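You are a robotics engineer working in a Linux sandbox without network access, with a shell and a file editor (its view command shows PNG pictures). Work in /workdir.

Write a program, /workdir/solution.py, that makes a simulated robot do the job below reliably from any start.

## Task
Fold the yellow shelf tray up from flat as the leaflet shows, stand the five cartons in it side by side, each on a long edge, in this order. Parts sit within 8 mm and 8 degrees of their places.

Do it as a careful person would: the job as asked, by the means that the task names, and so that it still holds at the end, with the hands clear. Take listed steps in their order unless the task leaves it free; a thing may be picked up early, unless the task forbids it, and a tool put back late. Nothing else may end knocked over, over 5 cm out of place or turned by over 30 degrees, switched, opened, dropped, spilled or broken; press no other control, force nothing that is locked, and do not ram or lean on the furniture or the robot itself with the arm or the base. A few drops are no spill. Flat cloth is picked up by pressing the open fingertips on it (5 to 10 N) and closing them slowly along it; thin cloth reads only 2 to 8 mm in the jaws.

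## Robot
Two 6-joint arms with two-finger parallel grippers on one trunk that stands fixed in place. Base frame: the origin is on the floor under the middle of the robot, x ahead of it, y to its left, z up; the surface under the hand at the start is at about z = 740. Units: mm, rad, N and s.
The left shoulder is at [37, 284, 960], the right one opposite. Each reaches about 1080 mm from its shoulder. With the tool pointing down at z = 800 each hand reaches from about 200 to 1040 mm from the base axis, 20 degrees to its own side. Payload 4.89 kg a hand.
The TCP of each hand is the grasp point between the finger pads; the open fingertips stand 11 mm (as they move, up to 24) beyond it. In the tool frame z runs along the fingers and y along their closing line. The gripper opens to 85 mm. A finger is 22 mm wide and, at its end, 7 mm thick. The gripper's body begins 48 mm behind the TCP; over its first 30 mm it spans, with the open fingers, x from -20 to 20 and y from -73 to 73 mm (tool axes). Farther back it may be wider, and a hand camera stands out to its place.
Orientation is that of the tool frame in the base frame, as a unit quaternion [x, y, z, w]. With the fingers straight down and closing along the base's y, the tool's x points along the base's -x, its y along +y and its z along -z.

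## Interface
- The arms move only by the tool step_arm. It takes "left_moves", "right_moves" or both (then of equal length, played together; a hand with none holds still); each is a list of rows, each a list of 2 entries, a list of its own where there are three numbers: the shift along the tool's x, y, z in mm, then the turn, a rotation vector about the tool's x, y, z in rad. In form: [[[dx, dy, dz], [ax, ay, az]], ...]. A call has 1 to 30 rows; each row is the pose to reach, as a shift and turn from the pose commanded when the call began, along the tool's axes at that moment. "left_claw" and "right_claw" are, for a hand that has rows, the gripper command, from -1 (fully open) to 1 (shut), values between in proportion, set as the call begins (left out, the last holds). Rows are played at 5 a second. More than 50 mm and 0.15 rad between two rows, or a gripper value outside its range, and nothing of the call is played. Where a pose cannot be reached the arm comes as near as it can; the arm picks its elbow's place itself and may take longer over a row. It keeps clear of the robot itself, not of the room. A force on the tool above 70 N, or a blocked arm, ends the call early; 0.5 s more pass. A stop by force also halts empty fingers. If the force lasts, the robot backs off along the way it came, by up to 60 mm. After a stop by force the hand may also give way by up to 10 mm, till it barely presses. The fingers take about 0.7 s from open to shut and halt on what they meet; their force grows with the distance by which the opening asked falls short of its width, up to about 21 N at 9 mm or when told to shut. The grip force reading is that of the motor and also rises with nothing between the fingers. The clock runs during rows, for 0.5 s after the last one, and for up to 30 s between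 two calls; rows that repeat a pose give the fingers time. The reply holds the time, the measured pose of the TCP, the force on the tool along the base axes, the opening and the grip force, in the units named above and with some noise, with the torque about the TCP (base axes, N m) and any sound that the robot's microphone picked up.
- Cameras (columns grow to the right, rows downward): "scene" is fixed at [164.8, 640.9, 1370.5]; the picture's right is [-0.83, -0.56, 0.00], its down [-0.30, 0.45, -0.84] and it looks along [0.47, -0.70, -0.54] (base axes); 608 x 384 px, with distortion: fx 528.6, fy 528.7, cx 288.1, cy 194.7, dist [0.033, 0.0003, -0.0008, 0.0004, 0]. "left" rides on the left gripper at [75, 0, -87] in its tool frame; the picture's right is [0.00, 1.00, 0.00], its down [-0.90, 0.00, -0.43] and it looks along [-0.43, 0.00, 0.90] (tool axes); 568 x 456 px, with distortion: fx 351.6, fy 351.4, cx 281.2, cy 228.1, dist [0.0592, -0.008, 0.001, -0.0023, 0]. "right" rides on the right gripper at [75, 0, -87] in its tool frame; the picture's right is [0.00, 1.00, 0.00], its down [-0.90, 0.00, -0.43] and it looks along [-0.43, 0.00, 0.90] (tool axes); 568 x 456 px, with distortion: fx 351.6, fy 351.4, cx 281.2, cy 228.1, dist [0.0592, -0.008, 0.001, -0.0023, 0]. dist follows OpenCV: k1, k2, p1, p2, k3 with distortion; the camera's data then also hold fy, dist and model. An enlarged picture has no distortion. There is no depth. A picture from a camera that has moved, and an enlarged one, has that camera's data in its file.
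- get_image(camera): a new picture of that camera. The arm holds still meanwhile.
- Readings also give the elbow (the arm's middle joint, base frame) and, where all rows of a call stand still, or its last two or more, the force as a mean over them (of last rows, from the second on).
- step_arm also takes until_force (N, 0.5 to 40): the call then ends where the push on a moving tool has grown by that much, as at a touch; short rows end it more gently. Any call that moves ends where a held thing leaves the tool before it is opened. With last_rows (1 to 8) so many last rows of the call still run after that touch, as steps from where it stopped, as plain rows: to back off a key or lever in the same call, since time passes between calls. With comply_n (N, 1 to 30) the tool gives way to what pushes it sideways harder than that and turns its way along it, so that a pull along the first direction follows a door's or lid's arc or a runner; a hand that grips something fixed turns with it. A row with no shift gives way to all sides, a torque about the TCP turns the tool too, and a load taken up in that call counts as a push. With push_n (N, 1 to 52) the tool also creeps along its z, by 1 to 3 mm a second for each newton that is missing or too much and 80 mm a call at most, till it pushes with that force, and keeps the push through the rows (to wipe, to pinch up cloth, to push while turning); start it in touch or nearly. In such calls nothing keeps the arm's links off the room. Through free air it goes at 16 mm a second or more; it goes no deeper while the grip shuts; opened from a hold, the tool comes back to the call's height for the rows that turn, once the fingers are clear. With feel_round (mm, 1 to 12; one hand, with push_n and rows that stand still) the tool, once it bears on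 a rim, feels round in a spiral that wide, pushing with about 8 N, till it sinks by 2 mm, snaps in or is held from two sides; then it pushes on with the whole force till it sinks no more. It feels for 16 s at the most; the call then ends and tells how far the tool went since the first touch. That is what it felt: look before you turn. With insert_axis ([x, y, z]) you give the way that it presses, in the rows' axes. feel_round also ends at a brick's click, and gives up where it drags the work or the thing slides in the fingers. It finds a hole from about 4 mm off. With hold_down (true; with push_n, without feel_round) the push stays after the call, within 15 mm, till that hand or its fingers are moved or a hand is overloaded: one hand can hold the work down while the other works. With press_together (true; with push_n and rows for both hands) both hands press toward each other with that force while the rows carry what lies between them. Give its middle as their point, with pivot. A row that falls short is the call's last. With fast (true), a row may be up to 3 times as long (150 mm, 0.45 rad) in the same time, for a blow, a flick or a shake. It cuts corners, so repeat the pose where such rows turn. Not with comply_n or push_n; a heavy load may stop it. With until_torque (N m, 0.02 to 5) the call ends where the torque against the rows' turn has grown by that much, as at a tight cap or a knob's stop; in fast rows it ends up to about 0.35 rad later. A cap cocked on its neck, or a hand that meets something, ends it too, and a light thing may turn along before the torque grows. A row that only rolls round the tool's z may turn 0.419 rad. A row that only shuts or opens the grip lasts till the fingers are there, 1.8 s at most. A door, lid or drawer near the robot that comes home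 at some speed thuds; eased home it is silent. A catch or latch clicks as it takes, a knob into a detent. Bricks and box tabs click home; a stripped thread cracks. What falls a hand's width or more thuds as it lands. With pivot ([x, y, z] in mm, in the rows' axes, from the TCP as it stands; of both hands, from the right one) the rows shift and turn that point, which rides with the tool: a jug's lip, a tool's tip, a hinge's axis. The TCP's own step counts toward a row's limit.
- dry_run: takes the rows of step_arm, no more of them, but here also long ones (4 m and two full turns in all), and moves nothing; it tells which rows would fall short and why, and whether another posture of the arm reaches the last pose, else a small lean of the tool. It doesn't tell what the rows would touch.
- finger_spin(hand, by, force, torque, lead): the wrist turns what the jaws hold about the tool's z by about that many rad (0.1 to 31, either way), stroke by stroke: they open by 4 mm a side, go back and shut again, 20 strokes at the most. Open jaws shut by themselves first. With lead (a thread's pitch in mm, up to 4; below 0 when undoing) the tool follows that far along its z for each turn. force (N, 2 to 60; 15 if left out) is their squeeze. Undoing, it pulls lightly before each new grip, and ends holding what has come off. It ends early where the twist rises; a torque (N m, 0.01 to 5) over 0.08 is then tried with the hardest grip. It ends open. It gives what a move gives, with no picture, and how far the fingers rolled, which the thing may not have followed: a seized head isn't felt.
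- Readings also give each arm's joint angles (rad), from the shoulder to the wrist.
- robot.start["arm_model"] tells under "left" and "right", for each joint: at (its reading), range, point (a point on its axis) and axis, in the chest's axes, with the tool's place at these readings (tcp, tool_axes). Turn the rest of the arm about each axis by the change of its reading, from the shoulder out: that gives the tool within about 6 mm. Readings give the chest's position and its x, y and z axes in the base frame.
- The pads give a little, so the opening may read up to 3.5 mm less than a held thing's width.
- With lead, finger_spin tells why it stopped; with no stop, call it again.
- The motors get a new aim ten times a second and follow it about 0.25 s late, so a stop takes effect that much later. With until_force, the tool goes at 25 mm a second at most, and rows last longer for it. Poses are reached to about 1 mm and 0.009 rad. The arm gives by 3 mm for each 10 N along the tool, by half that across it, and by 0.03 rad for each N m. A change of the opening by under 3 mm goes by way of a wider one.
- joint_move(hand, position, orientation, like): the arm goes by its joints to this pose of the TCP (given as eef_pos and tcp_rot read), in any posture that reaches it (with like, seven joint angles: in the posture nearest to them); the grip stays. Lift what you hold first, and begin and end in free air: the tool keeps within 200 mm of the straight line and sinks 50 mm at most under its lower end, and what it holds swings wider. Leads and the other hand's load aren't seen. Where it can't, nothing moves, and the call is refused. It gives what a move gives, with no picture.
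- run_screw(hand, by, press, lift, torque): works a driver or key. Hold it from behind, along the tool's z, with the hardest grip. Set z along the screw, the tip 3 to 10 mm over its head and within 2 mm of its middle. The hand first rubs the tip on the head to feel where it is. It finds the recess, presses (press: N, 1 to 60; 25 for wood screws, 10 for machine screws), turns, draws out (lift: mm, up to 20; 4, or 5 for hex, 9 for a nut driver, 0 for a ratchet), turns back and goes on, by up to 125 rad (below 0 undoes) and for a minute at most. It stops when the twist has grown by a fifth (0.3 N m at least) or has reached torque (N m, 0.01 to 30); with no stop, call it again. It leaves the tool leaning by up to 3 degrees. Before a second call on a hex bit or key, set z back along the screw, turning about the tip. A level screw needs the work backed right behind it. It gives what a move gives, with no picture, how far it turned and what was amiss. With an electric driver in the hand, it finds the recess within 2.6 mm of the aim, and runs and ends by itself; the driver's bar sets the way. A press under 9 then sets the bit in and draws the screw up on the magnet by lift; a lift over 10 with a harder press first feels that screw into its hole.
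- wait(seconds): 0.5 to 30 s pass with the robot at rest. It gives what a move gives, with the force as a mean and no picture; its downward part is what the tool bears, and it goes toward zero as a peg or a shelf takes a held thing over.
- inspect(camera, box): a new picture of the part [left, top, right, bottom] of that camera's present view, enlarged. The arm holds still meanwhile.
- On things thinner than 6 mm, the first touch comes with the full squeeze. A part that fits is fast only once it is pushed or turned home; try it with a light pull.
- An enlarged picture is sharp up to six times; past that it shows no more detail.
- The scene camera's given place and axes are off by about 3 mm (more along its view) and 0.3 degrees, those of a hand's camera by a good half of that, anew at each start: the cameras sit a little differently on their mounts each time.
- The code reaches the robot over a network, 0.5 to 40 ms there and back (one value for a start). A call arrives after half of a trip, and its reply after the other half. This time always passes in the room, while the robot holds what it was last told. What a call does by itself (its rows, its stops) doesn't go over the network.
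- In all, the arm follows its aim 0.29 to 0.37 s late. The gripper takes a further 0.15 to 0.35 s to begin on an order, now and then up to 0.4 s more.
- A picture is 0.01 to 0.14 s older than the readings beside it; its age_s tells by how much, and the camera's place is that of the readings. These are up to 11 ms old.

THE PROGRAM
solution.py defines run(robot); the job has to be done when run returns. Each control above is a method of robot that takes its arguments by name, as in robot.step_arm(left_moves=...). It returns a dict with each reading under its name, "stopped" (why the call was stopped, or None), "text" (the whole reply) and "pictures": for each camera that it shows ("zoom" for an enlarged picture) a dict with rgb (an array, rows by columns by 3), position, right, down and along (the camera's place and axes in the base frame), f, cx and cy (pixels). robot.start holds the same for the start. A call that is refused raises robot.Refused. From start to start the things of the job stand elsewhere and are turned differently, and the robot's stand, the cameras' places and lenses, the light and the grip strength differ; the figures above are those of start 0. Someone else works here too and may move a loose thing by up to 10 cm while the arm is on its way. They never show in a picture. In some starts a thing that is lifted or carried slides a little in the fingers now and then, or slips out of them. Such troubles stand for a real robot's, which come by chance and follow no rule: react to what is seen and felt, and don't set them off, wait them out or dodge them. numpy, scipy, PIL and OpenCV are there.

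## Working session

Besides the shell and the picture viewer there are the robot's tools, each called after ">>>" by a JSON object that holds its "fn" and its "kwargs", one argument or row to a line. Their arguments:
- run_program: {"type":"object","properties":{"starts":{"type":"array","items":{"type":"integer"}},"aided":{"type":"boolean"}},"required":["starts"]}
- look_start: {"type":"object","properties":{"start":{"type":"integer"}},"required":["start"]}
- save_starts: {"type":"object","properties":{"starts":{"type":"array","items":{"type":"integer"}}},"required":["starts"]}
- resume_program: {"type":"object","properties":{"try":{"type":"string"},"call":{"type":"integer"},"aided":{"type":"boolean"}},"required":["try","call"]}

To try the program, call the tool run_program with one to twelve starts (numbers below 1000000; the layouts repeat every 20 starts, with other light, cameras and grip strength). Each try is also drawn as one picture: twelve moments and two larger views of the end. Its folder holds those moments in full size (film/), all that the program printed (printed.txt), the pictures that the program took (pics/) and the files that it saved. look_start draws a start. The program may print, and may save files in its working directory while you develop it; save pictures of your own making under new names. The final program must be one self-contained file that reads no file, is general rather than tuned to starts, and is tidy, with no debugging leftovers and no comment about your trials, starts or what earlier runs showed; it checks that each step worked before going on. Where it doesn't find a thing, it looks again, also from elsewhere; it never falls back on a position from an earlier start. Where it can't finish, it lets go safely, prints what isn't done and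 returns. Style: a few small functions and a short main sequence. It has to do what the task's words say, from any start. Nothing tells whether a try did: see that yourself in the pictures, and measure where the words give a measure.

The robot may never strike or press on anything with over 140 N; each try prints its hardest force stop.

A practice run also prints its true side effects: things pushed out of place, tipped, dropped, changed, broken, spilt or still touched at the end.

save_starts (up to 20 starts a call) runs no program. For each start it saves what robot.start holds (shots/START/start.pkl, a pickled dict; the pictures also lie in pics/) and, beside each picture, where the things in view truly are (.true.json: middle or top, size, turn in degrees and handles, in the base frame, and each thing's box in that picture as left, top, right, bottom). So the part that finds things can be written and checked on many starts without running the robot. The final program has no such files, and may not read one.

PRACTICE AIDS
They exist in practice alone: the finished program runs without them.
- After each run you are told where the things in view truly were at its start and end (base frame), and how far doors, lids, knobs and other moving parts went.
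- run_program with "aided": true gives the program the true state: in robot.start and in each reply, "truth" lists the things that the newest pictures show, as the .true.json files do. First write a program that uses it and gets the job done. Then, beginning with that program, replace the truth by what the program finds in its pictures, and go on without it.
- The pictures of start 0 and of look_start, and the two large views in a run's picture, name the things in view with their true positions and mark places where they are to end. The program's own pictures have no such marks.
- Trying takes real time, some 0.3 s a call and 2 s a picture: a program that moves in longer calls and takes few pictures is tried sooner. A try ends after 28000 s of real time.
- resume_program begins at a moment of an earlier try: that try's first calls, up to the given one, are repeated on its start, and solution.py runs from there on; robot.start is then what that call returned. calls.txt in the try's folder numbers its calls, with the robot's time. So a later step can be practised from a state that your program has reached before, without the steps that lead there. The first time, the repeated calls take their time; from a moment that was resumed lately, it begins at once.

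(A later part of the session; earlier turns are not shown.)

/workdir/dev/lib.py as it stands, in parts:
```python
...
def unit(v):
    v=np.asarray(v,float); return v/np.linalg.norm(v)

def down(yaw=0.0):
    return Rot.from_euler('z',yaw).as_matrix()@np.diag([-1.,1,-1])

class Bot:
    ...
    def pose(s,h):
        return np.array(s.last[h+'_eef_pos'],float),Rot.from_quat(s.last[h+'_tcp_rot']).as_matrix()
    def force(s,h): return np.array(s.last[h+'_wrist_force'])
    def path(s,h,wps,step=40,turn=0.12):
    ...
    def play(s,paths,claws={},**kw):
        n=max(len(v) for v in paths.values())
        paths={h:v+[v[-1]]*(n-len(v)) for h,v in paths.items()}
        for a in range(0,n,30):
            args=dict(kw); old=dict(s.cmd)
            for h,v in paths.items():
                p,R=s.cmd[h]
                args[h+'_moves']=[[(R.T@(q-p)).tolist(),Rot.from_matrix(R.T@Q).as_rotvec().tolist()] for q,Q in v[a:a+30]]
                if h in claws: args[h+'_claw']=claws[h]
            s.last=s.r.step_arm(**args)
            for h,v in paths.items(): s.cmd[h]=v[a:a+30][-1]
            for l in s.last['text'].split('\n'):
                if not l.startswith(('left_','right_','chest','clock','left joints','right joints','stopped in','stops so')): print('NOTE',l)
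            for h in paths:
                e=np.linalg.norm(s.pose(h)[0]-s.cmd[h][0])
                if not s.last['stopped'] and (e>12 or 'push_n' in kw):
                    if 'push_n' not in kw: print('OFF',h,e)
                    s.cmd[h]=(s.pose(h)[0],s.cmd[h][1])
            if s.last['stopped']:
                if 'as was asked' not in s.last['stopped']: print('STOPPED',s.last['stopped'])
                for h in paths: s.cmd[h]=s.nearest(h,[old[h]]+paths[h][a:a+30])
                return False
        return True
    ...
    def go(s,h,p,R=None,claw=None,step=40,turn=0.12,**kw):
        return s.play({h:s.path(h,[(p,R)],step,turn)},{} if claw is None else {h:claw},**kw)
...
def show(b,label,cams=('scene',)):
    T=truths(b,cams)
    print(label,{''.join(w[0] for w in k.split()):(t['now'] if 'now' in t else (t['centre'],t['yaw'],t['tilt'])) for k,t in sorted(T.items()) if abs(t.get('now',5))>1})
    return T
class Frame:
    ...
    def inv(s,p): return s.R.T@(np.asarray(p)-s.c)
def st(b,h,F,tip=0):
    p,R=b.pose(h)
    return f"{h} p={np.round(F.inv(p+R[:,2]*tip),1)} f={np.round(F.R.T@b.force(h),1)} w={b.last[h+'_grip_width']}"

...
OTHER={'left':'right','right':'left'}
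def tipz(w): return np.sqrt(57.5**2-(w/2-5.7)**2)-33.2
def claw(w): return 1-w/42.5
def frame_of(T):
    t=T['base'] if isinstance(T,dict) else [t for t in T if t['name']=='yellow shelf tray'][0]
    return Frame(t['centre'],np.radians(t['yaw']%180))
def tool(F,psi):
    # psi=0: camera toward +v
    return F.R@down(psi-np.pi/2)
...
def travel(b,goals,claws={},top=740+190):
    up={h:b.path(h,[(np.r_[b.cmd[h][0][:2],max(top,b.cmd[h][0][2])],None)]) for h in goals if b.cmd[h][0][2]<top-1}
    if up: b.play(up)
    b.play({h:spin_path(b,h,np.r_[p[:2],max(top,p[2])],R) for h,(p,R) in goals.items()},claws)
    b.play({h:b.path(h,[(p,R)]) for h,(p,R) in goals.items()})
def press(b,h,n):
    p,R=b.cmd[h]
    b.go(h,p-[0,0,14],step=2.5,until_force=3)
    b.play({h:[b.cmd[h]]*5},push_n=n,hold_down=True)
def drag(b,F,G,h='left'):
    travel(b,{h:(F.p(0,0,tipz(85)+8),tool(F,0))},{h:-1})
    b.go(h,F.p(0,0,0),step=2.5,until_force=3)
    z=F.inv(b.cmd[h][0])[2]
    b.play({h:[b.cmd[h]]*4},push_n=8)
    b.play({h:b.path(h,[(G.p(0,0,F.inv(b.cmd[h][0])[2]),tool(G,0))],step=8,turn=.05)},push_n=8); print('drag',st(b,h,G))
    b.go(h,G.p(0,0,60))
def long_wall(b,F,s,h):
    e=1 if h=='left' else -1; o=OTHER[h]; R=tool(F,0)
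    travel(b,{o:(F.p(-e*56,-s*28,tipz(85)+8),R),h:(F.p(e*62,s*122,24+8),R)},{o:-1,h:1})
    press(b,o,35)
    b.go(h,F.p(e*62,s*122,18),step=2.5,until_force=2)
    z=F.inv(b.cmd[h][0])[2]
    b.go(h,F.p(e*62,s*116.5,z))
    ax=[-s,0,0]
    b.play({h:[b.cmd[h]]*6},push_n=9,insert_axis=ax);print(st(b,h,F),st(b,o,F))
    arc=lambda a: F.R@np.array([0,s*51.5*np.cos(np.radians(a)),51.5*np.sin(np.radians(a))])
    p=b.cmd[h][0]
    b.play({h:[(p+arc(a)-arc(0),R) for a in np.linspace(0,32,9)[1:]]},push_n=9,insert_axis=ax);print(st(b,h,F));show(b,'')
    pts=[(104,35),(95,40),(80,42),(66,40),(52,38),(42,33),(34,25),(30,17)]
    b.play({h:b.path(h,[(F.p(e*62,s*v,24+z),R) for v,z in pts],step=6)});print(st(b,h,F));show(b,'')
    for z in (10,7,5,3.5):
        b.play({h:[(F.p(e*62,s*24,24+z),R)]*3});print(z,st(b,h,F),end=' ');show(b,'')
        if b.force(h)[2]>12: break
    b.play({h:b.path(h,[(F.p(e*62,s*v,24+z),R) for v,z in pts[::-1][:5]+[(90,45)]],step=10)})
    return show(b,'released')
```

View /workdir/dev/o.png

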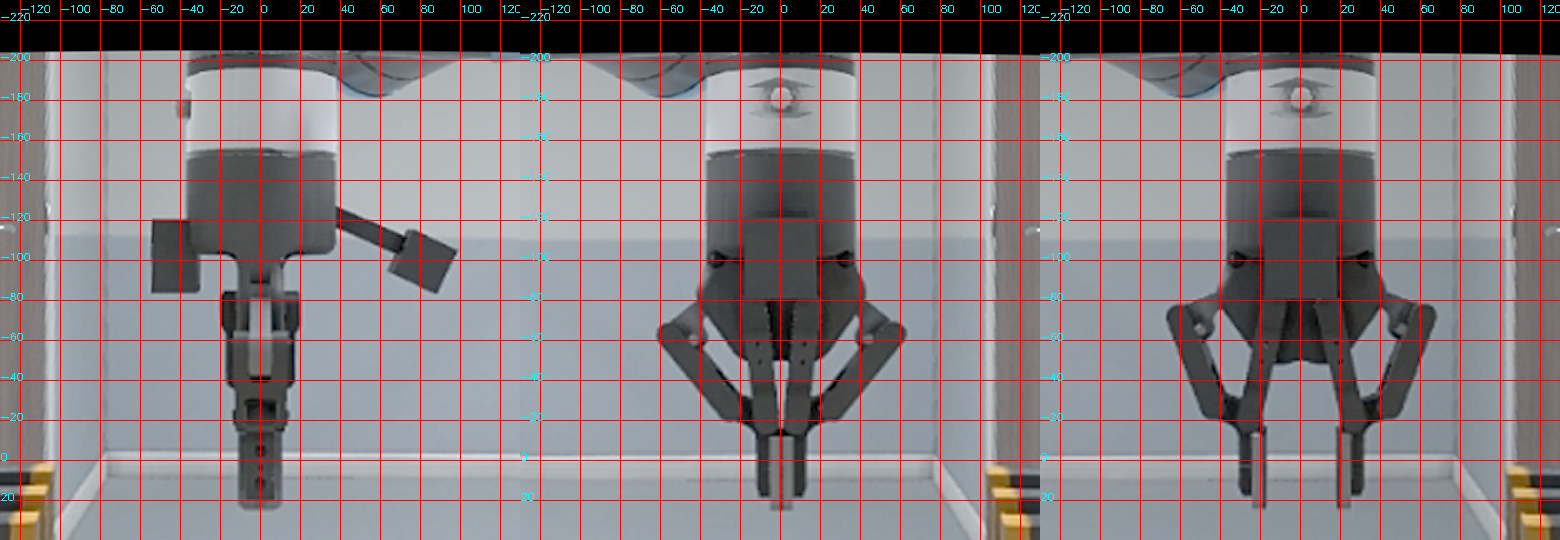

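```bash
cd /workdir; cat > dev/coll.py <<'E'
from scipy.spatial.distance import cdist as _cdist
def _seg(a,b,r,step=None):
    a,b=np.array(a,float),np.array(b,float); n=max(2,int(np.linalg.norm(b-a)/(step or r*.7))+2)
    return np.c_[np.linspace(a,b,n),np.full(n,r)]
_G={}
def grip_spheres(w):
    w=int(round(min(max(w,0),85)/5)*5)
    if w in _G: return _G[w]
    a=np.arcsin((w/2-5.7)/57.5); Fp=np.array([13.2+57.5*np.sin(a),-77.5+57.5*np.cos(a)]); Cp=Fp+[18,-6.5]
    d=np.radians(40)-a; K=np.array([30.6+31.5*np.cos(d)+3.76*np.sin(d),-83.5+31.5*np.sin(d)-3.76*np.cos(d)])
    tip=Fp[1]+44.3; S=[]
    for s in (1,-1):
        for x in (-7.5,0,7.5):
            S.append(_seg((x,s*(w/2+3.5),tip-3.5),(x,s*(w/2+3.5),tip-36),3.7,4))
            S.append(_seg((x*.6,s*(w/2+9),tip-10),(x*.6,s*(w/2+9),tip-40),4.2,4))
            for A,B in ((Fp,Cp),(Cp,K),(K,(30.6,-83.5))): S.append(_seg((x,s*A[0],A[1]),(x,s*B[0],B[1]),6.5,6))
            S.append(_seg((x*1.75,s*Fp[0],Fp[1]),(x*1.75,s*13.2,-77.5),6.5,6))
        S.append(_seg((0,s*10,-62),(0,s*30,-95),13))
        S.append(_seg((-44,s*7,-94),(-44,s*7,-110),13))
    S+= [_seg((0,0,-130),(0,0,-200),39,12),np.array([[81,0,-99,20.]]),_seg((40,0,-122),(70,0,-108),7)]
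    S+= [np.array([[27*np.cos(t),27*np.sin(t),-113,12] for t in np.arange(0,6.28,.5)])]
    _G[w]=np.vstack(S); return _G[w]
def arm_fk(M,q):
    T=np.eye(4); P=[];A=[]
    for i in range(7):
        p=T[:3,:3]@M['point'][i]+T[:3,3]; a=T[:3,:3]@M['axis'][i]; P.append(p);A.append(a)
        if i==2: continue
        R=Rot.from_rotvec(a*(q[i]-M['at'][i])).as_matrix(); D=np.eye(4); D[:3,:3]=R; D[:3,3]=p-R@p; T=D@T
    o=np.array([0,0,960.])
    return np.array(P)+o,np.array(A),T[:3,:3]@M['tcp']+T[:3,3]+o,T[:3,:3]@np.array(M['tool_axes']).T
def arm_ik(M,p,R,q):
    q=np.array(q,float)
    for it in range(40):
        P,A,t,Q=arm_fk(M,q); e=np.r_[p-t,300*Rot.from_matrix(R@Q.T).as_rotvec()]
        if np.linalg.norm(e)<.5: break
        J=np.vstack([np.cross(A,t-P).T,300*A.T]); dq=np.linalg.solve(J.T@J+25*np.eye(7),J.T@e); q+=dq*min(1,.4/np.abs(dq).max())
    return q,np.linalg.norm(e)
def arm_spheres(M,q):
    P,A,t,Q=arm_fk(M,q); z=Q[:,2]; w2=t-242*z; n=unit(P[5]-P[4]); m=unit(w2-P[5])
    return np.vstack([_seg(P[1],P[3]+n*138,60),_seg(P[3]+n*138,P[3],60),_seg(P[3],P[4],44),_seg(P[4]-n*18,P[5],42),_seg(P[5]-m*18,w2,42),_seg(w2-z*18,w2+z*50,42)])
def hand_spheres(p,R,w):
    G=grip_spheres(w); return np.c_[G[:,:3]@R.T+p,G[:,3]]
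def gap(A,B): return (_cdist(A[:,:3],B[:,:3])-A[:,3:]-B[:,3]).min()
def guard(b,paths,claws):
    M=b.r.start['arm_model'] if 'arm_model' in b.r.start else ARM_MODEL
    q={h:b.last[h+'_joint angles'] for h in M}; worst=(1e9,)
    for i in range(len(next(iter(paths.values())))):
        S={}
        for h in M:
            p,R=paths[h][i] if h in paths else b.cmd[h]
            q[h],_=arm_ik(M[h],p,R,q[h])
            w=(1-claws[h])*42.5 if h in claws else b.last[h+'_grip_width']
            S[h]=(hand_spheres(p,R,w),arm_spheres(M[h],q[h]))
        g=gap(S['left'][0],S['right'][0]); a=min(gap(np.vstack(S['left']),S['right'][1]),gap(S['left'][1],S['right'][0]))
        worst=min(worst,(min(g,a),round(g),round(a),i))
    if worst[0]<12: print('CLOSE hand/arm/row',worst[1:])
    if worst[0]<2: raise RuntimeError('hands would meet')
E
python3 - <<'E'
import pickle
M=pickle.load(open('shots/0/start.pkl','rb'))['arm_model']
open('dev/coll.py','a').write('ARM_MODEL='+repr(M)+'\n')
s=open('dev/lib.py').read()
s=s.replace("        for a in range(0,n,30):","        guard(s,paths,claws)\n        for a in range(0,n,30):")
open('dev/lib.py','w').write(s)
E
cat dev/lib.py dev/coll.py > dev/both.py; cat > dev/c1.py <<'E'
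from both import *
M=ARM_MODEL
def clear(pl,Rl,wl,pr,Rr,wr):
    S={}
    for h,p,R,w in (('left',pl,Rl,wl),('right',pr,Rr,wr)):
        q,e=arm_ik(M[h],p,R,M[h]['at']); assert e<2,(h,p)
        S[h]=(hand_spheres(p,R,w),arm_spheres(M[h],q))
    return round(gap(S['left'][0],S['right'][0])),round(min(gap(np.vstack(S['left']),S['right'][1]),gap(S['left'][1],S['right'][0])))
if __name__=='__main__':
  F=Frame([706,-24],np.pi/2)
  print('inline',clear(F.p(0,125,40),down(),0,F.p(0,-45,15),down(np.pi*.99),85),clear(F.p(0,125,40),down(),0,F.p(0,-45,116),down(np.pi*.99),85))
  for d in (120,100,81): print(d,clear(F.p(0,125,40),down(),0,F.p(-d,125,40),down(),0))
  for x in (480,600,760):
   for g in (0,-20,20,50):
    F=Frame([x,0],np.radians(90+g));R=tool(F,0)
    print(x,g,[[clear(F.p(u,s*v,z),R,0,F.p(-56,-s*28,12),R,85) for u,v,z in ((0,110,24),(20,110,24),(40,110,24),(62,24,30),(72,24,30))] for s in (1,-1)])
E
cd dev; python3 c1.py
```

```text
inline (56, -12) (74, 8)
120 (-4, 36)
100 (-11, 16)
81 (-13, -3)
480 0 [[(18, 27), (32, 45), (42, 63), (24, 45), (25, 54)], [(18, 29), (30, 44), (38, 60), (24, 45), (25, 54)]]
480 -20 [[(18, 55), (32, 68), (42, 82), (24, 45), (25, 54)], [(18, -4), (30, 12), (38, 28), (24, 39), (25, 48)]]
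480 20 [[(18, -12), (32, 7), (42, 27), (24, 39), (25, 49)], [(18, 52), (30, 63), (38, 76), (24, 45), (25, 54)]]
480 50 [[(18, -52), (32, -41), (42, -25), (24, 6), (25, 15)], [(18, 52), (30, 63), (38, 76), (24, 45), (25, 54)]]
600 0 [[(18, 19), (32, 37), (42, 56), (24, 45), (25, 54)], [(18, 22), (30, 37), (38, 54), (24, 45), (25, 54)]]
600 -20 [[(18, 50), (32, 65), (42, 80), (24, 45), (25, 54)], [(18, -13), (30, 3), (38, 20), (24, 35), (25, 44)]]
600 20 [[(18, -21), (32, -2), (42, 18), (24, 36), (25, 46)], [(18, 48), (30, 63), (38, 76), (24, 45), (25, 54)]]
600 50 [[(18, -50), (32, -43), (42, -29), (24, -1), (25, 8)], [(18, 52), (30, 63), (38, 76), (24, 45), (25, 54)]]
760 0 [[(18, 11), (32, 30), (42, 49), (24, 45), (25, 54)], [(18, 14), (30, 31), (38, 48), (24, 44), (25, 54)]]
760 -20 [[(18, 45), (32, 60), (42, 76), (24, 45), (25, 54)], [(18, -22), (30, -5), (38, 12), (24, 32), (25, 41)]]
760 20 [[(18, -29), (32, -10), (42, 10), (24, 33), (25, 43)], [(18, 44), (30, 59), (38, 74), (24, 45), (25, 54)]]
760 50 [[(18, -46), (32, -43), (42, -32), (24, -9), (25, 0)], [(18, 52), (30, 63), (38, 76), (24, 44), (25, 52)]]
```

```bash
cd /workdir; python3 - <<'E'
s=open('dev/lib.py').read()
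s=s[:s.index("def drag(")]
s+='''
def long_wall(b,F,s,h):
    e=1 if h=='left' else -1; o=OTHER[h]; R=tool(F,0)
    travel(b,{o:(F.p(-e*56,-s*28,tipz(85)+8),R),h:(F.p(e*25,s*123,24+8),R)},{o:-1,h:1},top=740+130)
    press(b,o,35)
    ax=[-s,0,0]
    arc=lambda a: F.R@np.array([0,s*51.5*np.cos(np.radians(a+3)),51.5*np.sin(np.radians(a))])
    b.go(h,F.p(e*25,s*123,18),step=2.5,until_force=2)
    z=F.inv(b.cmd[h][0])[2]
    b.go(h,F.p(e*25,s*116.5,z))
    b.play({h:[b.cmd[h]]*6},push_n=13,insert_axis=ax);print(st(b,h,F),st(b,o,F))
    p=b.cmd[h][0]
    b.play({h:[(p+arc(a)-arc(0),R) for a in np.linspace(0,36,10)[1:]]},push_n=13,insert_axis=ax);print(st(b,h,F));show(b,'')
    b.play({h:b.path(h,[(F.p(e*25,s*124,24+25),R),(F.p(e*70,s*124,24+2),R)],step=20)});show(b,'rest')
    pts=[(116,2),(113,12),(107,24),(98,33),(85,38),(66,38),(52,36),(42,31),(34,24),(30,16)]
    b.play({h:b.path(h,[(F.p(e*70,s*v,24+z),R) for v,z in pts],step=7)});print(st(b,h,F));show(b,'')
    for z in (10,7,5,3.5):
        b.play({h:[(F.p(e*70,s*26,24+z),R)]*3});print(z,st(b,h,F),end=' ');show(b,'')
        if b.force(h)[2]>12: break
    b.play({h:b.path(h,[(F.p(e*70,s*v,24+z),R) for v,z in pts[::-1][:5]+[(90,45)]],step=10)})
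    return show(b,'released')
'''
open('dev/lib.py','w').write(s)
E
cat > dev/e4.py <<'E'
def run(robot):
    b=Bot(robot)
    F=frame_of(robot.start['truth'])
    F=frame_of(long_wall(b,F,1,'left'))
    long_wall(b,F,-1,'right')
    travel(b,{'left':(F.p(200,100,250),down()),'right':(F.p(-200,100,250),down())})
    show(b,'end',('scene','left'))
E
cat dev/lib.py dev/coll.py dev/e4.py > solution.py
```

```text
(no output)
```

>>> {"fn": "run_program", "kwargs": {
  "starts": [7],
  "aided": true
}}

```text
start 7: the program ran to its end; ended at 65 s after 46 calls; force stops 0; side effects: none; picture: runs/014_start7/film.png
truly, at the start (base frame, mm): yellow shelf tray middle [706.0, -24.0, 741.0], turned -91.0 degrees; sealed battery carton middle [794.0, 347.0, 800.0], turned -8.0 degrees; sealed battery carton middle [786.0, 292.0, 800.0], turned -8.0 degrees; sealed battery carton middle [779.0, 236.0, 800.0], turned -8.0 degrees; sealed battery carton middle [663.0, -314.0, 800.0], turned -35.0 degrees; sealed battery carton middle [631.0, -360.0, 800.0], turned -35.0 degrees; carton comb middle [647.0, -337.0, 755.0], turned -125.0 degrees; yellow shelf tray right inner wall middle [701.0, -214.0, 741.0], turned to -0.0 degrees (shut 90.0, open 0.0); yellow shelf tray right wall top middle [702.0, -186.0, 741.0], turned to -0.0 degrees (shut 90.0, open 0.0); yellow shelf tray right outer wall middle [703.0, -158.0, 741.0], turned to 0.0 degrees (shut 90.0, open 0.0); yellow shelf tray right front ear middle [623.0, -151.0, 741.0], turned to 0.0 degrees (shut 90.0, open 0.0); yellow shelf tray right back ear middle [782.0, -155.0, 741.0], turned to 0.0 degrees (shut 90.0, open 0.0); yellow shelf tray left front ear middle [629.0, 107.0,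 741.0], turned to -0.0 degrees (shut 90.0, open 0.0); yellow shelf tray left inner wall middle [710.0, 166.0, 741.0], turned to -0.0 degrees (shut 90.0, open 0.0); yellow shelf tray left wall top middle [709.0, 139.0, 741.0], turned to -0.0 degrees (shut 90.0, open 0.0); carton comb middle [786.0, 292.0, 755.0], turned -98.0 degrees
truly, at the end (base frame, mm): yellow shelf tray middle [707.0, -23.0, 741.0], turned -92.0 degrees; sealed battery carton middle [794.0, 347.0, 800.0], turned -8.0 degrees; sealed battery carton middle [786.0, 292.0, 800.0], turned -8.0 degrees; sealed battery carton middle [779.0, 236.0, 800.0], turned -8.0 degrees; sealed battery carton middle [663.0, -314.0, 800.0], turned -35.0 degrees; sealed battery carton middle [631.0, -360.0, 800.0], turned -35.0 degrees; yellow shelf tray right front ear middle [634.0, -145.0, 766.0], turned to -40.8 degrees (shut 90.0, open 0.0); yellow shelf tray left front ear middle [642.0, 102.0, 766.0], turned to -40.8 degrees (shut 90.0, open 0.0); carton comb middle [647.0, -337.0, 755.0], turned -125.0 degrees; yellow shelf tray right inner wall middle [701.0, -213.0, 741.0], turned to -0.0 degrees (shut 90.0, open 0.0); yellow shelf tray right wall top middle [702.0, -186.0, 741.0], turned to -0.0 degrees (shut 90.0, open 0.0); yellow shelf tray left inner wall middle [714.0, 167.0, 741.0], turned to -0.0 degrees (shut 90.0, open 0.0); yellow shelf tray left wall top middle [713.0, 139.0, 741.0], turned to -0.0 degrees (shut 90.0, open 0.0); yellow shelf tray right outer wall middle [703.0, -157.0, 741.0], turned to 0.0 degrees (shut 90.0, open 0.0); yellow shelf tray left outer wall middle [712.0, 111.0, 741.0], turned to 0.0 degrees (shut 90.0, open 0.0); yellow shelf tray right back ear middle [773.0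, -150.0, 765.0], turned to -37.6 degrees (shut 90.0, open 0.0)
truly, parts that move: yellow shelf tray right inner wall turns from 90 (shut) to 0 (open) degrees: -0 at the start, -0 to -0 on the way, -0 at the end; yellow shelf tray right wall top turns from 90 (shut) to 0 (open) degrees: -0 at the start, -0 to -0 on the way, -0 at the end; yellow shelf tray right outer wall turns from 90 (shut) to 0 (open) degrees: 0 at the start, 0 to 0.1 on the way, 0 at the end; yellow shelf tray right front ear turns from 90 (shut) to 0 (open) degrees: 0 at the start, -78.5 to 0 on the way, -40.8 at the end; yellow shelf tray right back ear turns from 90 (shut) to 0 (open) degrees: 0 at the start, -75.6 to 0.1 on the way, -37.6 at the end; yellow shelf tray left front ear turns from 90 (shut) to 0 (open) degrees: -0 at the start, -78.5 to -0 on the way, -40.8 at the end; yellow shelf tray left inner wall turns from 90 (shut) to 0 (open) degrees: -0 at the start, -0 to -0 on the way, -0 at the end; yellow shelf tray left wall top turns from 90 (shut) to 0 (open) degrees: -0 at the start, -0 to -0 on the way, -0 at the end
left p=[ 25.2 117.7  23.8] f=[ 1.3 12.2  3.7] w=0.0 right p=[-56.8 -27.7  11.6] f=[-7.7  6.9 34. ] w=85.8
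left p=[ 25.7 108.1  53.3] f=[1.9 6.1 0.7] w=0.0
 {'b': ([707.0, -23.0, 741.0], -91.0, 0), 'fw': 34.3}
rest {'b': ([707.0, -23.0, 741.0], -91.0, 0), 'fw': 11.2}
left p=[69.1 29.4 44.6] f=[ 3.1 11.7 10.4] w=0.0
 {'b': ([707.0, -23.0, 741.0], -91.0, 0), 'fw': 151.2, 'lfe': -27.9, 'rfe': -27.9}
10 left p=[69.  24.6 37.8] f=[1.3 8.1 7.8] w=0.0  {'b': ([707.0, -23.0, 741.0], -91.0, 0), 'fw': 162.5, 'lfe': -72.6, 'rfe': -72.6}
7 left p=[68.7 24.6 37.2] f=[ 0.7  7.6 11.6] w=0.0  {'b': ([707.0, -23.0, 741.0], -91.0, 0), 'fw': 163.4, 'lfe': -75.6, 'rfe': -75.6}
5 left p=[68.8 24.2 36.6] f=[ 2.   7.4 14.7] w=0.0  {'b': ([707.0, -23.0, 741.0], -91.0, 0), 'fw': 164.3, 'lfe': -78.5, 'rfe': -78.5}
released {'b': ([707.0, -23.0, 741.0], -91.0, 0), 'fw': 93.1, 'lfe': -40.9, 'rfe': -40.9}
OFF right 18.80930620730073
right p=[ -28.2 -117.1   25.8] f=[  2.3 -14.8   0.2] w=0.3 left p=[54.4 24.9 12.1] f=[ 2.8 11.3 34.2] w=85.5
right p=[ -28.  -107.4   54.9] f=[-0.2 -7.2  0.5] w=0.3
 {'bw': 36.5, 'b': ([707.0, -23.0, 741.0], -92.0, 0), 'fw': 93.0, 'lfe': -40.9}
rest {'bw': 12.6, 'b': ([707.0, -23.0, 741.0], -92.0, 0), 'fw': 93.0, 'lfe': -40.9}
right p=[-69.4 -33.5  44.1] f=[  0.6 -11.7   9.5] w=0.3
 {'bw': 149.7, 'b': ([707.0, -23.0, 741.0], -92.0, 0), 'fw': 93.0, 'lbe': -23.9, 'lfe': -40.9, 'rbe': -23.9, 'rfe': -40.9}
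10 right p=[-69.4 -28.3  37.2] f=[ 0.8 -8.9  8.5] w=0.3  {'bw': 162.4, 'b': ([707.0, -23.0, 741.0], -92.0, 0), 'fw': 93.0, 'lbe': -72.0, 'lfe': -40.9, 'rbe': -72.0, 'rfe': -40.9}
7 right p=[-69.3 -28.3  36.3] f=[-1.8 -4.2 13.9] w=0.3  {'bw': 163.6, 'b': ([707.0, -23.0, 741.0], -92.0, 0), 'fw': 93.0, 'lbe': -75.6, 'lfe': -40.9, 'rbe': -75.6, 'rfe': -40.9}
released {'bw': 89.3, 'b': ([707.0, -23.0, 741.0], -92.0, 0), 'fw': 93.0, 'lbe': -37.6, 'lfe': -40.8, 'rbe': -37.6}
OFF left 17.259490143106802
end {'b': ([707.0, -23.0, 741.0], -92.0, 0), 'lfe': -40.8, 'rbe': -37.6, 'rfe': -40.8}
```

```bash
cd /workdir; sed -n 8,16p runs/014_start7/calls.txt; cat > dev/e6.py <<'E'
def run(robot):
    b=Bot(robot)
    F=Frame([707,-23],np.radians(89)); h='left';e=s=1;R=tool(F,0)
    b.cmd[h]=(b.cmd[h][0],R)
    def to(pts,step=7): b.play({h:b.path(h,[(F.p(e*70,s*v,24+z),R) for v,z in pts],step=step)})
    up=[(116,2),(113,12),(107,24),(98,33),(85,38),(66,38),(52,36),(42,33)]
    to(up);show(b,'bent')
    for dwell in (0,0,0,10,30,90):
        to([(52,36),(38,30)]);show(b,'bent')
        for i in range(0,dwell,10): robot.wait(seconds=10)
        if dwell: robot.wait(seconds=1)
        to([(52,36),(100,36)],15);show(b,f'dwell {dwell}')
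    robot.wait(seconds=30);show(b,'later')
    for v,z in ((36,27),(34,24),(32,21),(31,18),(30,16),(30,14)):
        to([(52,36),(42,31),(v,z)]);print(st(b,h,F),end='');show(b,'bent')
        to([(42,31),(52,36),(100,36)],15);show(b,'   rest')
E
cat dev/lib.py dev/coll.py dev/e6.py > solution.py
```

```text
8 15.6 s step_arm
9 15.6 s get_image
10 17.1 s step_arm
11 17.2 s get_image
12 22.4 s step_arm
13 22.4 s get_image
14 23.7 s step_arm
15 23.8 s get_image
16 25.1 s step_arm
```

>>> {"fn": "resume_program", "kwargs": {
  "try": "014_start7",
  "call": 10,
  "aided": true
}}

```text
start 7: the program ran to its end; ended at 253 s after 68 calls; force stops 0; side effects: st tray is still touched; picture: runs/015_start7/film.png
truly, at the start (base frame, mm): yellow shelf tray middle [706.0, -24.0, 741.0], turned -91.0 degrees; sealed battery carton middle [794.0, 347.0, 800.0], turned -8.0 degrees; sealed battery carton middle [786.0, 292.0, 800.0], turned -8.0 degrees; sealed battery carton middle [779.0, 236.0, 800.0], turned -8.0 degrees; sealed battery carton middle [663.0, -314.0, 800.0], turned -35.0 degrees; sealed battery carton middle [631.0, -360.0, 800.0], turned -35.0 degrees; carton comb middle [647.0, -337.0, 755.0], turned -125.0 degrees; yellow shelf tray right inner wall middle [701.0, -214.0, 741.0], turned to -0.0 degrees (shut 90.0, open 0.0); yellow shelf tray right wall top middle [702.0, -186.0, 741.0], turned to -0.0 degrees (shut 90.0, open 0.0); yellow shelf tray right outer wall middle [703.0, -158.0, 741.0], turned to 0.0 degrees (shut 90.0, open 0.0); yellow shelf tray right front ear middle [623.0, -151.0, 741.0], turned to 0.0 degrees (shut 90.0, open 0.0); yellow shelf tray right back ear middle [782.0, -155.0, 741.0],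 turned to 0.0 degrees (shut 90.0, open 0.0); yellow shelf tray left front ear middle [629.0, 107.0, 741.0], turned to -0.0 degrees (shut 90.0, open 0.0); yellow shelf tray left inner wall middle [710.0, 166.0, 741.0], turned to -0.0 degrees (shut 90.0, open 0.0); yellow shelf tray left wall top middle [709.0, 139.0, 741.0], turned to -0.0 degrees (shut 90.0, open 0.0); carton comb middle [786.0, 292.0, 755.0], turned -98.0 degrees
truly, at the end (base frame, mm): yellow shelf tray middle [709.0, -21.0, 741.0], turned -91.0 degrees; sealed battery carton middle [794.0, 347.0, 800.0], turned -8.0 degrees; sealed battery carton middle [786.0, 292.0, 800.0], turned -8.0 degrees; sealed battery carton middle [779.0, 236.0, 800.0], turned -8.0 degrees; sealed battery carton middle [663.0, -314.0, 800.0], turned -35.0 degrees; sealed battery carton middle [631.0, -360.0, 800.0], turned -35.0 degrees; yellow shelf tray back wall middle [790.0, -23.0, 741.0], turned to 0.1 degrees (shut 90.0, open 0.0); yellow shelf tray right outer wall middle [706.0, -155.0, 741.0], turned to 0.1 degrees (shut 90.0, open 0.0); yellow shelf tray left front ear middle [650.0, 109.0, 765.0], turned to -14.6 degrees (shut 90.0, open 0.0); yellow shelf tray front wall middle [653.0, -20.0, 767.0], turned to 87.3 degrees (shut 90.0, open 0.0); yellow shelf tray right back ear middle [785.0, -152.0, 741.0], turned to 0.1 degrees (shut 90.0, open 0.0); yellow shelf tray right wall top middle [705.0, -183.0, 741.0], turned to -0.0 degrees (shut 90.0, open 0.0); yellow shelf tray right front ear middle [644.0, -148.0, 765.0], turned to -14.6 degrees (shut 90.0, open 0.0); yellow shelf tray right inner wall middle [704.0, -211.0, 741.0], turned to -0.0 degrees (shut 90.0, open 0.0); yellow shelf tray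 left outer wall middle [712.0, 113.0, 741.0], turned to 0.0 degrees (shut 90.0, open 0.0); yellow shelf tray left wall top middle [713.0, 141.0, 741.0], turned to -0.0 degrees (shut 90.0, open 0.0)
truly, parts that move: yellow shelf tray right inner wall turns from 90 (shut) to 0 (open) degrees: -0 at the start, -0 to -0 on the way, -0 at the end; yellow shelf tray right wall top turns from 90 (shut) to 0 (open) degrees: -0 at the start, -0 to -0 on the way, -0 at the end; yellow shelf tray right outer wall turns from 90 (shut) to 0 (open) degrees: 0 at the start, 0 to 0.1 on the way, 0.1 at the end; yellow shelf tray right front ear turns from 90 (shut) to 0 (open) degrees: 0 at the start, -30.4 to 0 on the way, -14.6 at the end; yellow shelf tray right back ear turns from 90 (shut) to 0 (open) degrees: 0 at the start, 0 to 0.1 on the way, 0.1 at the end; yellow shelf tray left front ear turns from 90 (shut) to 0 (open) degrees: -0 at the start, -30.4 to -0 on the way, -14.6 at the end; yellow shelf tray left inner wall turns from 90 (shut) to 0 (open) degrees: -0 at the start, -0 to -0 on the way, -0 at the end; yellow shelf tray left wall top turns from 90 (shut) to 0 (open) degrees: -0 at the start, -0 to -0 on the way, -0 at the end
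bent {'b': ([707.0, -23.0, 741.0], -91.0, 0), 'fw': 126.8}
bent {'b': ([707.0, -23.0, 741.0], -91.0, 0), 'fw': 133.1}
dwell 0 {'b': ([707.0, -23.0, 741.0], -91.0, 0), 'fw': 69.1}
bent {'b': ([707.0, -23.0, 741.0], -91.0, 0), 'fw': 133.5}
dwell 0 {'b': ([707.0, -23.0, 741.0], -91.0, 0), 'fw': 71.9}
bent {'b': ([707.0, -23.0, 741.0], -91.0, 0), 'fw': 134.4}
dwell 0 {'b': ([707.0, -23.0, 741.0], -91.0, 0), 'fw': 73.9}
bent {'b': ([708.0, -23.0, 741.0], -91.0, 0), 'fw': 133.9}
dwell 10 {'b': ([708.0, -22.0, 741.0], -91.0, 0), 'fw': 79.0}
bent {'b': ([708.0, -22.0, 741.0], -91.0, 0), 'fw': 133.0}
dwell 30 {'b': ([708.0, -22.0, 741.0], -91.0, 0), 'fw': 79.0}
bent {'b': ([708.0, -22.0, 741.0], -91.0, 0), 'fw': 132.6}
dwell 90 {'b': ([709.0, -21.0, 741.0], -91.0, 0), 'fw': 79.0}
later {'b': ([709.0, -21.0, 741.0], -91.0, 0), 'fw': 78.9}
left p=[69.1 37.1 50.9] f=[0.9 3.1 1.4] w=0.0bent {'b': ([709.0, -21.0, 741.0], -91.0, 0), 'fw': 137.3}
   rest {'b': ([709.0, -21.0, 741.0], -91.0, 0), 'fw': 79.8}
left p=[69.2 36.1 48.2] f=[1.2 5.7 2.9] w=0.0bent {'b': ([709.0, -21.0, 741.0], -91.0, 0), 'fw': 141.7, 'lfe': -6.4, 'rfe': -6.4}
   rest {'b': ([709.0, -21.0, 741.0], -91.0, 0), 'fw': 81.2}
left p=[69.3 35.  45.8] f=[0.5 6.7 4.3] w=0.0bent {'b': ([709.0, -21.0, 741.0], -91.0, 0), 'fw': 144.8, 'lfe': -12.2, 'rfe': -12.2}
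   rest {'b': ([709.0, -21.0, 741.0], -91.0, 0), 'fw': 82.7, 'lfe': -1.2, 'rfe': -1.2}
left p=[69.3 33.6 44.8] f=[-0.1  8.9  8.7] w=0.0bent {'b': ([709.0, -21.0, 741.0], -91.0, 0), 'fw': 147.8, 'lfe': -19.1, 'rfe': -19.1}
   rest {'b': ([709.0, -21.0, 741.0], -91.0, 0), 'fw': 84.4, 'lfe': -7.4, 'rfe': -7.4}
left p=[69.3 33.3 43. ] f=[-0.1 10.   9. ] w=0.0bent {'b': ([709.0, -21.0, 741.0], -91.0, 0), 'fw': 150.0, 'lfe': -25.5, 'rfe': -25.5}
   rest {'b': ([709.0, -21.0, 741.0], -91.0, 0), 'fw': 85.9, 'lfe': -10.4, 'rfe': -10.4}
left p=[69.3 32.4 41.9] f=[ 3.3 11.3 10.9] w=0.0bent {'b': ([709.0, -21.0, 741.0], -91.0, 0), 'fw': 152.1, 'lfe': -30.4, 'rfe': -30.4}
   rest {'b': ([709.0, -21.0, 741.0], -91.0, 0), 'fw': 87.3, 'lfe': -14.6, 'rfe': -14.6}
```

```bash
cd /workdir; python3 - <<'E'
s=open('dev/lib.py').read()
s=s[:s.index("def long_wall(")]
s+='''
def sync(b,h):
    b.cmd[h]=(b.pose(h)[0],b.cmd[h][1])
def lift_off(b,h,d=(0,0,45)):
    p,R=b.cmd[h]
    q=p+d
    b.r_last=b.r.step_arm(**{h+'_moves':[[(R.T@d*k).tolist(),[0,0,0]] for k in (.5,1,1)]}); b.last=b.r_last; sync(b,h)
def follow(b,h,F,pts,R,w=0,step=7,**kw):
    return b.play({h:b.path(h,[(F.p(u,v,z+tipz(w)),R) for u,v,z in pts],step=step)},**kw)
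def peel(b,h,F,edge,out,R,force,angle):
    edge=np.array(edge,float); out=np.array(out,float)
    at=lambda d,z: F.p(*(edge+out*d),z)
    b.go(h,at(16.5,18),step=2.5,until_force=2)
    z=F.inv(b.cmd[h][0])[2]
    b.go(h,at(10,z))
    o=F.R@np.r_[out,0]; ax=(-R.T@o).round(3).tolist()
    b.play({h:[b.cmd[h]]*6},push_n=force,insert_axis=ax);print(st(b,h,F),st(b,OTHER[h],F))
    p=b.cmd[h][0]
    arc=lambda a: 51.5*(o*np.cos(np.radians(a+3))+[0,0,np.sin(np.radians(a))])
    b.play({h:[(p+arc(a)-arc(0),R) for a in np.linspace(0,angle,10)[1:]]},push_n=force,insert_axis=ax);print(st(b,h,F));show(b,'')
    b.r.wait(seconds=3)
    lift_off(b,h,o*28+[0,0,-8]); show(b,'rest')
def long_wall(b,F,s,h):
    e=1 if h=='left' else -1; o=OTHER[h]; R=tool(F,0)
    travel(b,{o:(F.p(-e*56,-s*28,tipz(85)+8),R),h:(F.p(e*25,s*123,24+8),R)},{o:-1,h:1},top=740+130)
    press(b,o,35)
    peel(b,h,F,(e*25,s*106.5),(0,s),R,13,36)
    follow(b,h,F,[(e*70,s*124,2)],R,step=20)
    pts=[(e*70,s*v,z) for v,z in [(116,2),(113,12),(107,24),(98,33),(85,38),(66,38),(52,36),(42,31),(34,24),(30,16)]]
    follow(b,h,F,pts,R);print(st(b,h,F));show(b,'')
    b.r.wait(seconds=10)
    follow(b,h,F,pts[::-1][:5]+[(e*70,s*90,45)],R,step=10)
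    lift_off(b,o)
    return show(b,'released')
def hold_across(b,F,h,p,R,w=1):
    e=1 if h=='left' else -1; o=OTHER[h]
    travel(b,{o:(F.p(-e*55,0,tipz(35)+8),tool(F,e*np.pi/2)),h:(p,R)},{o:claw(35),h:w},top=740+140)
    press(b,o,30)
def ears(b,F,h):
    e=1 if h=='left' else -1; R=tool(F,-e*np.pi/2)
    hold_across(b,F,h,F.p(e*135,0,24+70),R)
    for s in (1,-1):
        pts=[(e*u,s*v,15) for u,v in [(132,88),(140,65),(138,45),(128,29),(113,21),(98,20),(85,26)]]
        follow(b,h,F,[(e*132,s*88,70),pts[0]],R,step=30)
        follow(b,h,F,pts,R);print(st(b,h,F));show(b,'ear',(h,))
        b.r.wait(seconds=10)
        follow(b,h,F,pts[::-1][:4]+[(e*132,s*25,70)],R,step=12);show(b,'ear rest',(h,))
    lift_off(b,OTHER[h])
def end_wall(b,F,h):
    e=1 if h=='left' else -1; R=tool(F,-e*np.pi/2); R2=tool(F,0)
    hold_across(b,F,h,F.p(e*231,0,24+8),R)
    peel(b,h,F,(e*214.5,0),(e,0),R,7,45)
    follow(b,h,F,[(e*232,0,2)],R,step=20)
    for pts in ([(213,2),(209,12),(202,26),(192,40)],[(178,54),(160,66)],[(135,74),(108,78)]):
        follow(b,h,F,[(e*(u+11),0,z) for u,z in pts],R);print(st(b,h,F));show(b,'')
    follow(b,h,F,[(e*121,0,78)],R2)
    follow(b,h,F,[(e*138,0,78)],R2,35,claws={h:claw(35)});show(b,'spun')
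    for pts in ([(120,76),(105,70)],[(95,63),(92.5,55)],[(92.5,40)],[(92.5,25)]):
        follow(b,h,F,[(e*u,0,z) for u,z in pts],R2,35);print(st(b,h,F));show(b,'')
    for w,u in ((24,98),(14,103),(0,105.3)):
        follow(b,h,F,[(e*u,0,25)]*4,R2,max(w,7),claws={h:claw(w)});print(st(b,h,F));show(b,'')
    b.play({h:[b.cmd[h]]*3},{h:claw(35)})
    lift_off(b,h,np.array([0,0,70]));show(b,'locked',('scene',h))
    lift_off(b,OTHER[h])
'''
open('dev/lib.py','w').write(s)
E
cat > dev/e4.py <<'E'
def run(robot):
    b=Bot(robot)
    F=frame_of(robot.start['truth'])
    F=frame_of(long_wall(b,F,1,'left'))
    F=frame_of(long_wall(b,F,-1,'right'))
    ears(b,F,'left')
    ears(b,F,'right')
    F=frame_of(show(b,'ears'))
    end_wall(b,F,'right')
    travel(b,{'left':(F.p(200,100,250),down()),'right':(F.p(-200,100,250),down())})
    show(b,'end',('scene','left'))
E
cat dev/lib.py dev/coll.py dev/e4.py > solution.py
```

```text
(no output)
```

>>> {"fn": "run_program", "kwargs": {
  "starts": [7],
  "aided": true
}}

```text
start 7: the program ran to its end; ended at 243 s after 123 calls; force stops 0; side effects: none; picture: runs/016_start7/film.png
truly, at the start (base frame, mm): yellow shelf tray middle [706.0, -24.0, 741.0], turned -91.0 degrees; sealed battery carton middle [794.0, 347.0, 800.0], turned -8.0 degrees; sealed battery carton middle [786.0, 292.0, 800.0], turned -8.0 degrees; sealed battery carton middle [779.0, 236.0, 800.0], turned -8.0 degrees; sealed battery carton middle [663.0, -314.0, 800.0], turned -35.0 degrees; sealed battery carton middle [631.0, -360.0, 800.0], turned -35.0 degrees; carton comb middle [647.0, -337.0, 755.0], turned -125.0 degrees; yellow shelf tray right inner wall middle [701.0, -214.0, 741.0], turned to -0.0 degrees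 (shut 90.0, open 0.0); yellow shelf tray right wall top middle [702.0, -186.0, 741.0], turned to -0.0 degrees (shut 90.0, open 0.0); yellow shelf tray right outer wall middle [703.0, -158.0, 741.0], turned to 0.0 degrees (shut 90.0, open 0.0); yellow shelf tray right front ear middle [623.0, -151.0, 741.0], turned to 0.0 degrees (shut 90.0, open 0.0); yellow shelf tray right back ear middle [782.0, -155.0, 741.0], turned to 0.0 degrees (shut 90.0, open 0.0); yellow shelf tray left front ear middle [629.0, 107.0, 741.0], turned to -0.0 degrees (shut 90.0, open 0.0); yellow shelf tray left inner wall middle [710.0, 166.0, 741.0], turned to -0.0 degrees (shut 90.0, open 0.0); yellow shelf tray left wall top middle [709.0, 139.0, 741.0], turned to -0.0 degrees (shut 90.0, open 0.0); carton comb middle [786.0, 292.0, 755.0], turned -98.0 degrees
truly, at the end (base frame, mm): yellow shelf tray middle [713.0, -25.0, 741.0], turned -94.0 degrees; sealed battery carton middle [794.0, 347.0, 800.0], turned -8.0 degrees; sealed battery carton middle [786.0, 292.0, 800.0], turned -8.0 degrees; sealed battery carton middle [779.0, 236.0, 800.0], turned -8.0 degrees; sealed battery carton middle [659.0, -311.0, 800.0], turned -35.0 degrees; sealed battery carton middle [631.0, -360.0, 800.0], turned -35.0 degrees; yellow shelf tray right front ear middle [672.0, -129.0, 768.0], turned to 87.8 degrees (shut 90.0, open 0.0); yellow shelf tray left front ear middle [686.0, 80.0, 768.0], turned to 95.1 degrees (shut 90.0, open 0.0); yellow shelf tray left inner wall middle [725.0, 165.0, 742.0], turned to -0.0 degrees (shut 90.0, open 0.0); yellow shelf tray right inner wall middle [700.0, -215.0, 741.0], turned to -0.0 degrees (shut 90.0, open 0.0); carton comb middle [647.0, -337.0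, 755.0], turned -125.0 degrees; yellow shelf tray left wall top middle [723.0, 137.0, 741.0], turned to 1.1 degrees (shut 90.0, open 0.0); yellow shelf tray right wall top middle [702.0, -187.0, 741.0], turned to -0.0 degrees (shut 90.0, open 0.0); yellow shelf tray left back ear middle [753.0, 80.0, 767.0], turned to 86.6 degrees (shut 90.0, open 0.0); yellow shelf tray right back ear middle [739.0, -133.0, 767.0], turned to 88.0 degrees (shut 90.0, open 0.0); yellow shelf tray right outer wall middle [704.0, -158.0, 741.0], turned to 0.1 degrees (shut 90.0, open 0.0)
truly, parts that move: yellow shelf tray right inner wall turns from 90 (shut) to 0 (open) degrees: -0 at the start, -0 to -0 on the way, -0 at the end; yellow shelf tray right wall top turns from 90 (shut) to 0 (open) degrees: -0 at the start, -0 to -0 on the way, -0 at the end; yellow shelf tray right outer wall turns from 90 (shut) to 0 (open) degrees: 0 at the start, 0 to 0.1 on the way, 0.1 at the end; yellow shelf tray right front ear turns from 90 (shut) to 0 (open) degrees: 0 at the start, -38.4 to 147.4 on the way, 87.8 at the end; yellow shelf tray right back ear turns from 90 (shut) to 0 (open) degrees: 0 at the start, -51.2 to 148.3 on the way, 88 at the end; yellow shelf tray left front ear turns from 90 (shut) to 0 (open) degrees: -0 at the start, -38.4 to 159.5 on the way, 95.1 at the end; yellow shelf tray left inner wall turns from 90 (shut) to 0 (open) degrees: -0 at the start, -0 to -0 on the way, -0 at the end; yellow shelf tray left wall top turns from 90 (shut) to 0 (open) degrees: -0 at the start, -0 to 1.3 on the way, 1.1 at the end
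f=[ 3.3  7.5 29.2] w=37.0
right p=[-179.1   -1.    67.4] f=[-0.  -1.2  0.8] w=0.0
 {'bw': 85.4, 'b': ([712.0, -24.0, 741.0], -94.0, 0), 'fw': 84.4, 'lbe': 86.7, 'lfe': 95.1, 'rbe': 88.0, 'rfe': 87.8}
rest {'bw': 85.4, 'b': ([712.0, -24.0, 741.0], -94.0, 0), 'fw': 84.4, 'lbe': 86.6, 'lfe': 95.1, 'lwt': 1.2, 'rfe': 87.8}
right p=[-2.04e+02 -1.00e-01  6.19e+01] f=[ 0.  -0.4  0.5] w=0.0
 {'bw': 85.4, 'b': ([712.0, -24.0, 741.0], -94.0, 0), 'fw': 84.4, 'lbe': 86.6, 'lfe': 95.1, 'rbe': 88.0, 'rfe': 87.8}
right p=[-1.711e+02 -1.000e-01  8.880e+01] f=[ 0.4 -0.2  0.4] w=0.0
 {'bw': 85.4, 'b': ([712.0, -25.0, 741.0], -94.0, 0), 'fw': 84.4, 'lbe': 86.6, 'lfe': 95.1, 'rbe': 88.0, 'rfe': 87.8}
right p=[-120.6    1.5  100.6] f=[0.1 0.1 0.6] w=0.0
 {'bw': 85.4, 'b': ([712.0, -25.0, 741.0], -94.0, 0), 'fw': 84.4, 'lbe': 86.6, 'lfe': 95.1, 'lwt': 1.2, 'rbe': 88.0, 'rfe': 87.8}
spun {'bw': 85.4, 'b': ([713.0, -25.0, 741.0], -94.0, 0), 'fw': 84.4, 'lbe': 86.6, 'lfe': 95.1, 'lwt': 1.2, 'rbe': 88.0, 'rfe': 87.8}
right p=[-106.2   -0.2   90.6] f=[-0.2 -0.5  0. ] w=34.8
 {'bw': 85.4, 'b': ([713.0, -25.0, 741.0], -94.0, 0), 'fw': 84.4, 'lbe': 86.6, 'lfe': 95.1, 'lwt': 1.2, 'rbe': 88.0, 'rfe': 87.8}
right p=[-92.5   0.1  76.3] f=[-0.6 -0.3 -0.3] w=34.8
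 {'bw': 85.4, 'b': ([713.0, -25.0, 741.0], -94.0, 0), 'fw': 84.4, 'lbe': 86.6, 'lfe': 95.1, 'lwt': 1.2, 'rbe': 88.0, 'rfe': 87.8}
right p=[-93.8  -0.8  61.1] f=[ 0.5 -0.7  0.1] w=34.8
 {'bw': 85.4, 'b': ([713.0, -25.0, 741.0], -94.0, 0), 'fw': 84.4, 'lbe': 86.6, 'lfe': 95.1, 'lwt': 1.2, 'rbe': 88.0, 'rfe': 87.8}
right p=[-93.6  -0.3  46. ] f=[ 0.2 -0.2  0.2] w=34.8
 {'bw': 85.4, 'b': ([713.0, -25.0, 741.0], -94.0, 0), 'fw': 84.4, 'lbe': 86.6, 'lfe': 95.1, 'rbe': 88.0, 'rfe': 87.8}
right p=[-99.2  -0.6  47.9] f=[ 0.2  0.4 -0.2] w=23.9
 {'bw': 85.4, 'b': ([713.0, -25.0, 741.0], -94.0, 0), 'fw': 84.3, 'lbe': 86.6, 'lfe': 95.1, 'rbe': 88.0, 'rfe': 87.8}
right p=[-104.2   -0.5   48. ] f=[ 0.3 -0.1  0.5] w=13.9
 {'bw': 85.4, 'b': ([713.0, -25.0, 741.0], -94.0, 0), 'fw': 84.3, 'lbe': 86.6, 'lfe': 95.1, 'rbe': 88.0, 'rfe': 87.7}
right p=[-105.7   -0.8   47.7] f=[-0.6  1.7  0.1] w=2.0
 {'bw': 85.4, 'b': ([713.0, -25.0, 741.0], -94.0, 0), 'fw': 84.3, 'lbe': 86.6, 'lfe': 95.1, 'rbe': 90.4, 'rfe': 90.3}
locked {'bw': 85.4, 'b': ([713.0, -25.0, 741.0], -94.0, 0), 'fw': 84.3, 'lbe': 86.6, 'lfe': 95.1, 'lwt': 1.1, 'rbe': 88.0, 'rfe': 87.8}
end {'b': ([713.0, -25.0, 741.0], -94.0, 0), 'lbe': 86.6, 'lfe': 95.1, 'lwt': 1.1, 'rbe': 88.0, 'rfe': 87.8}
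```

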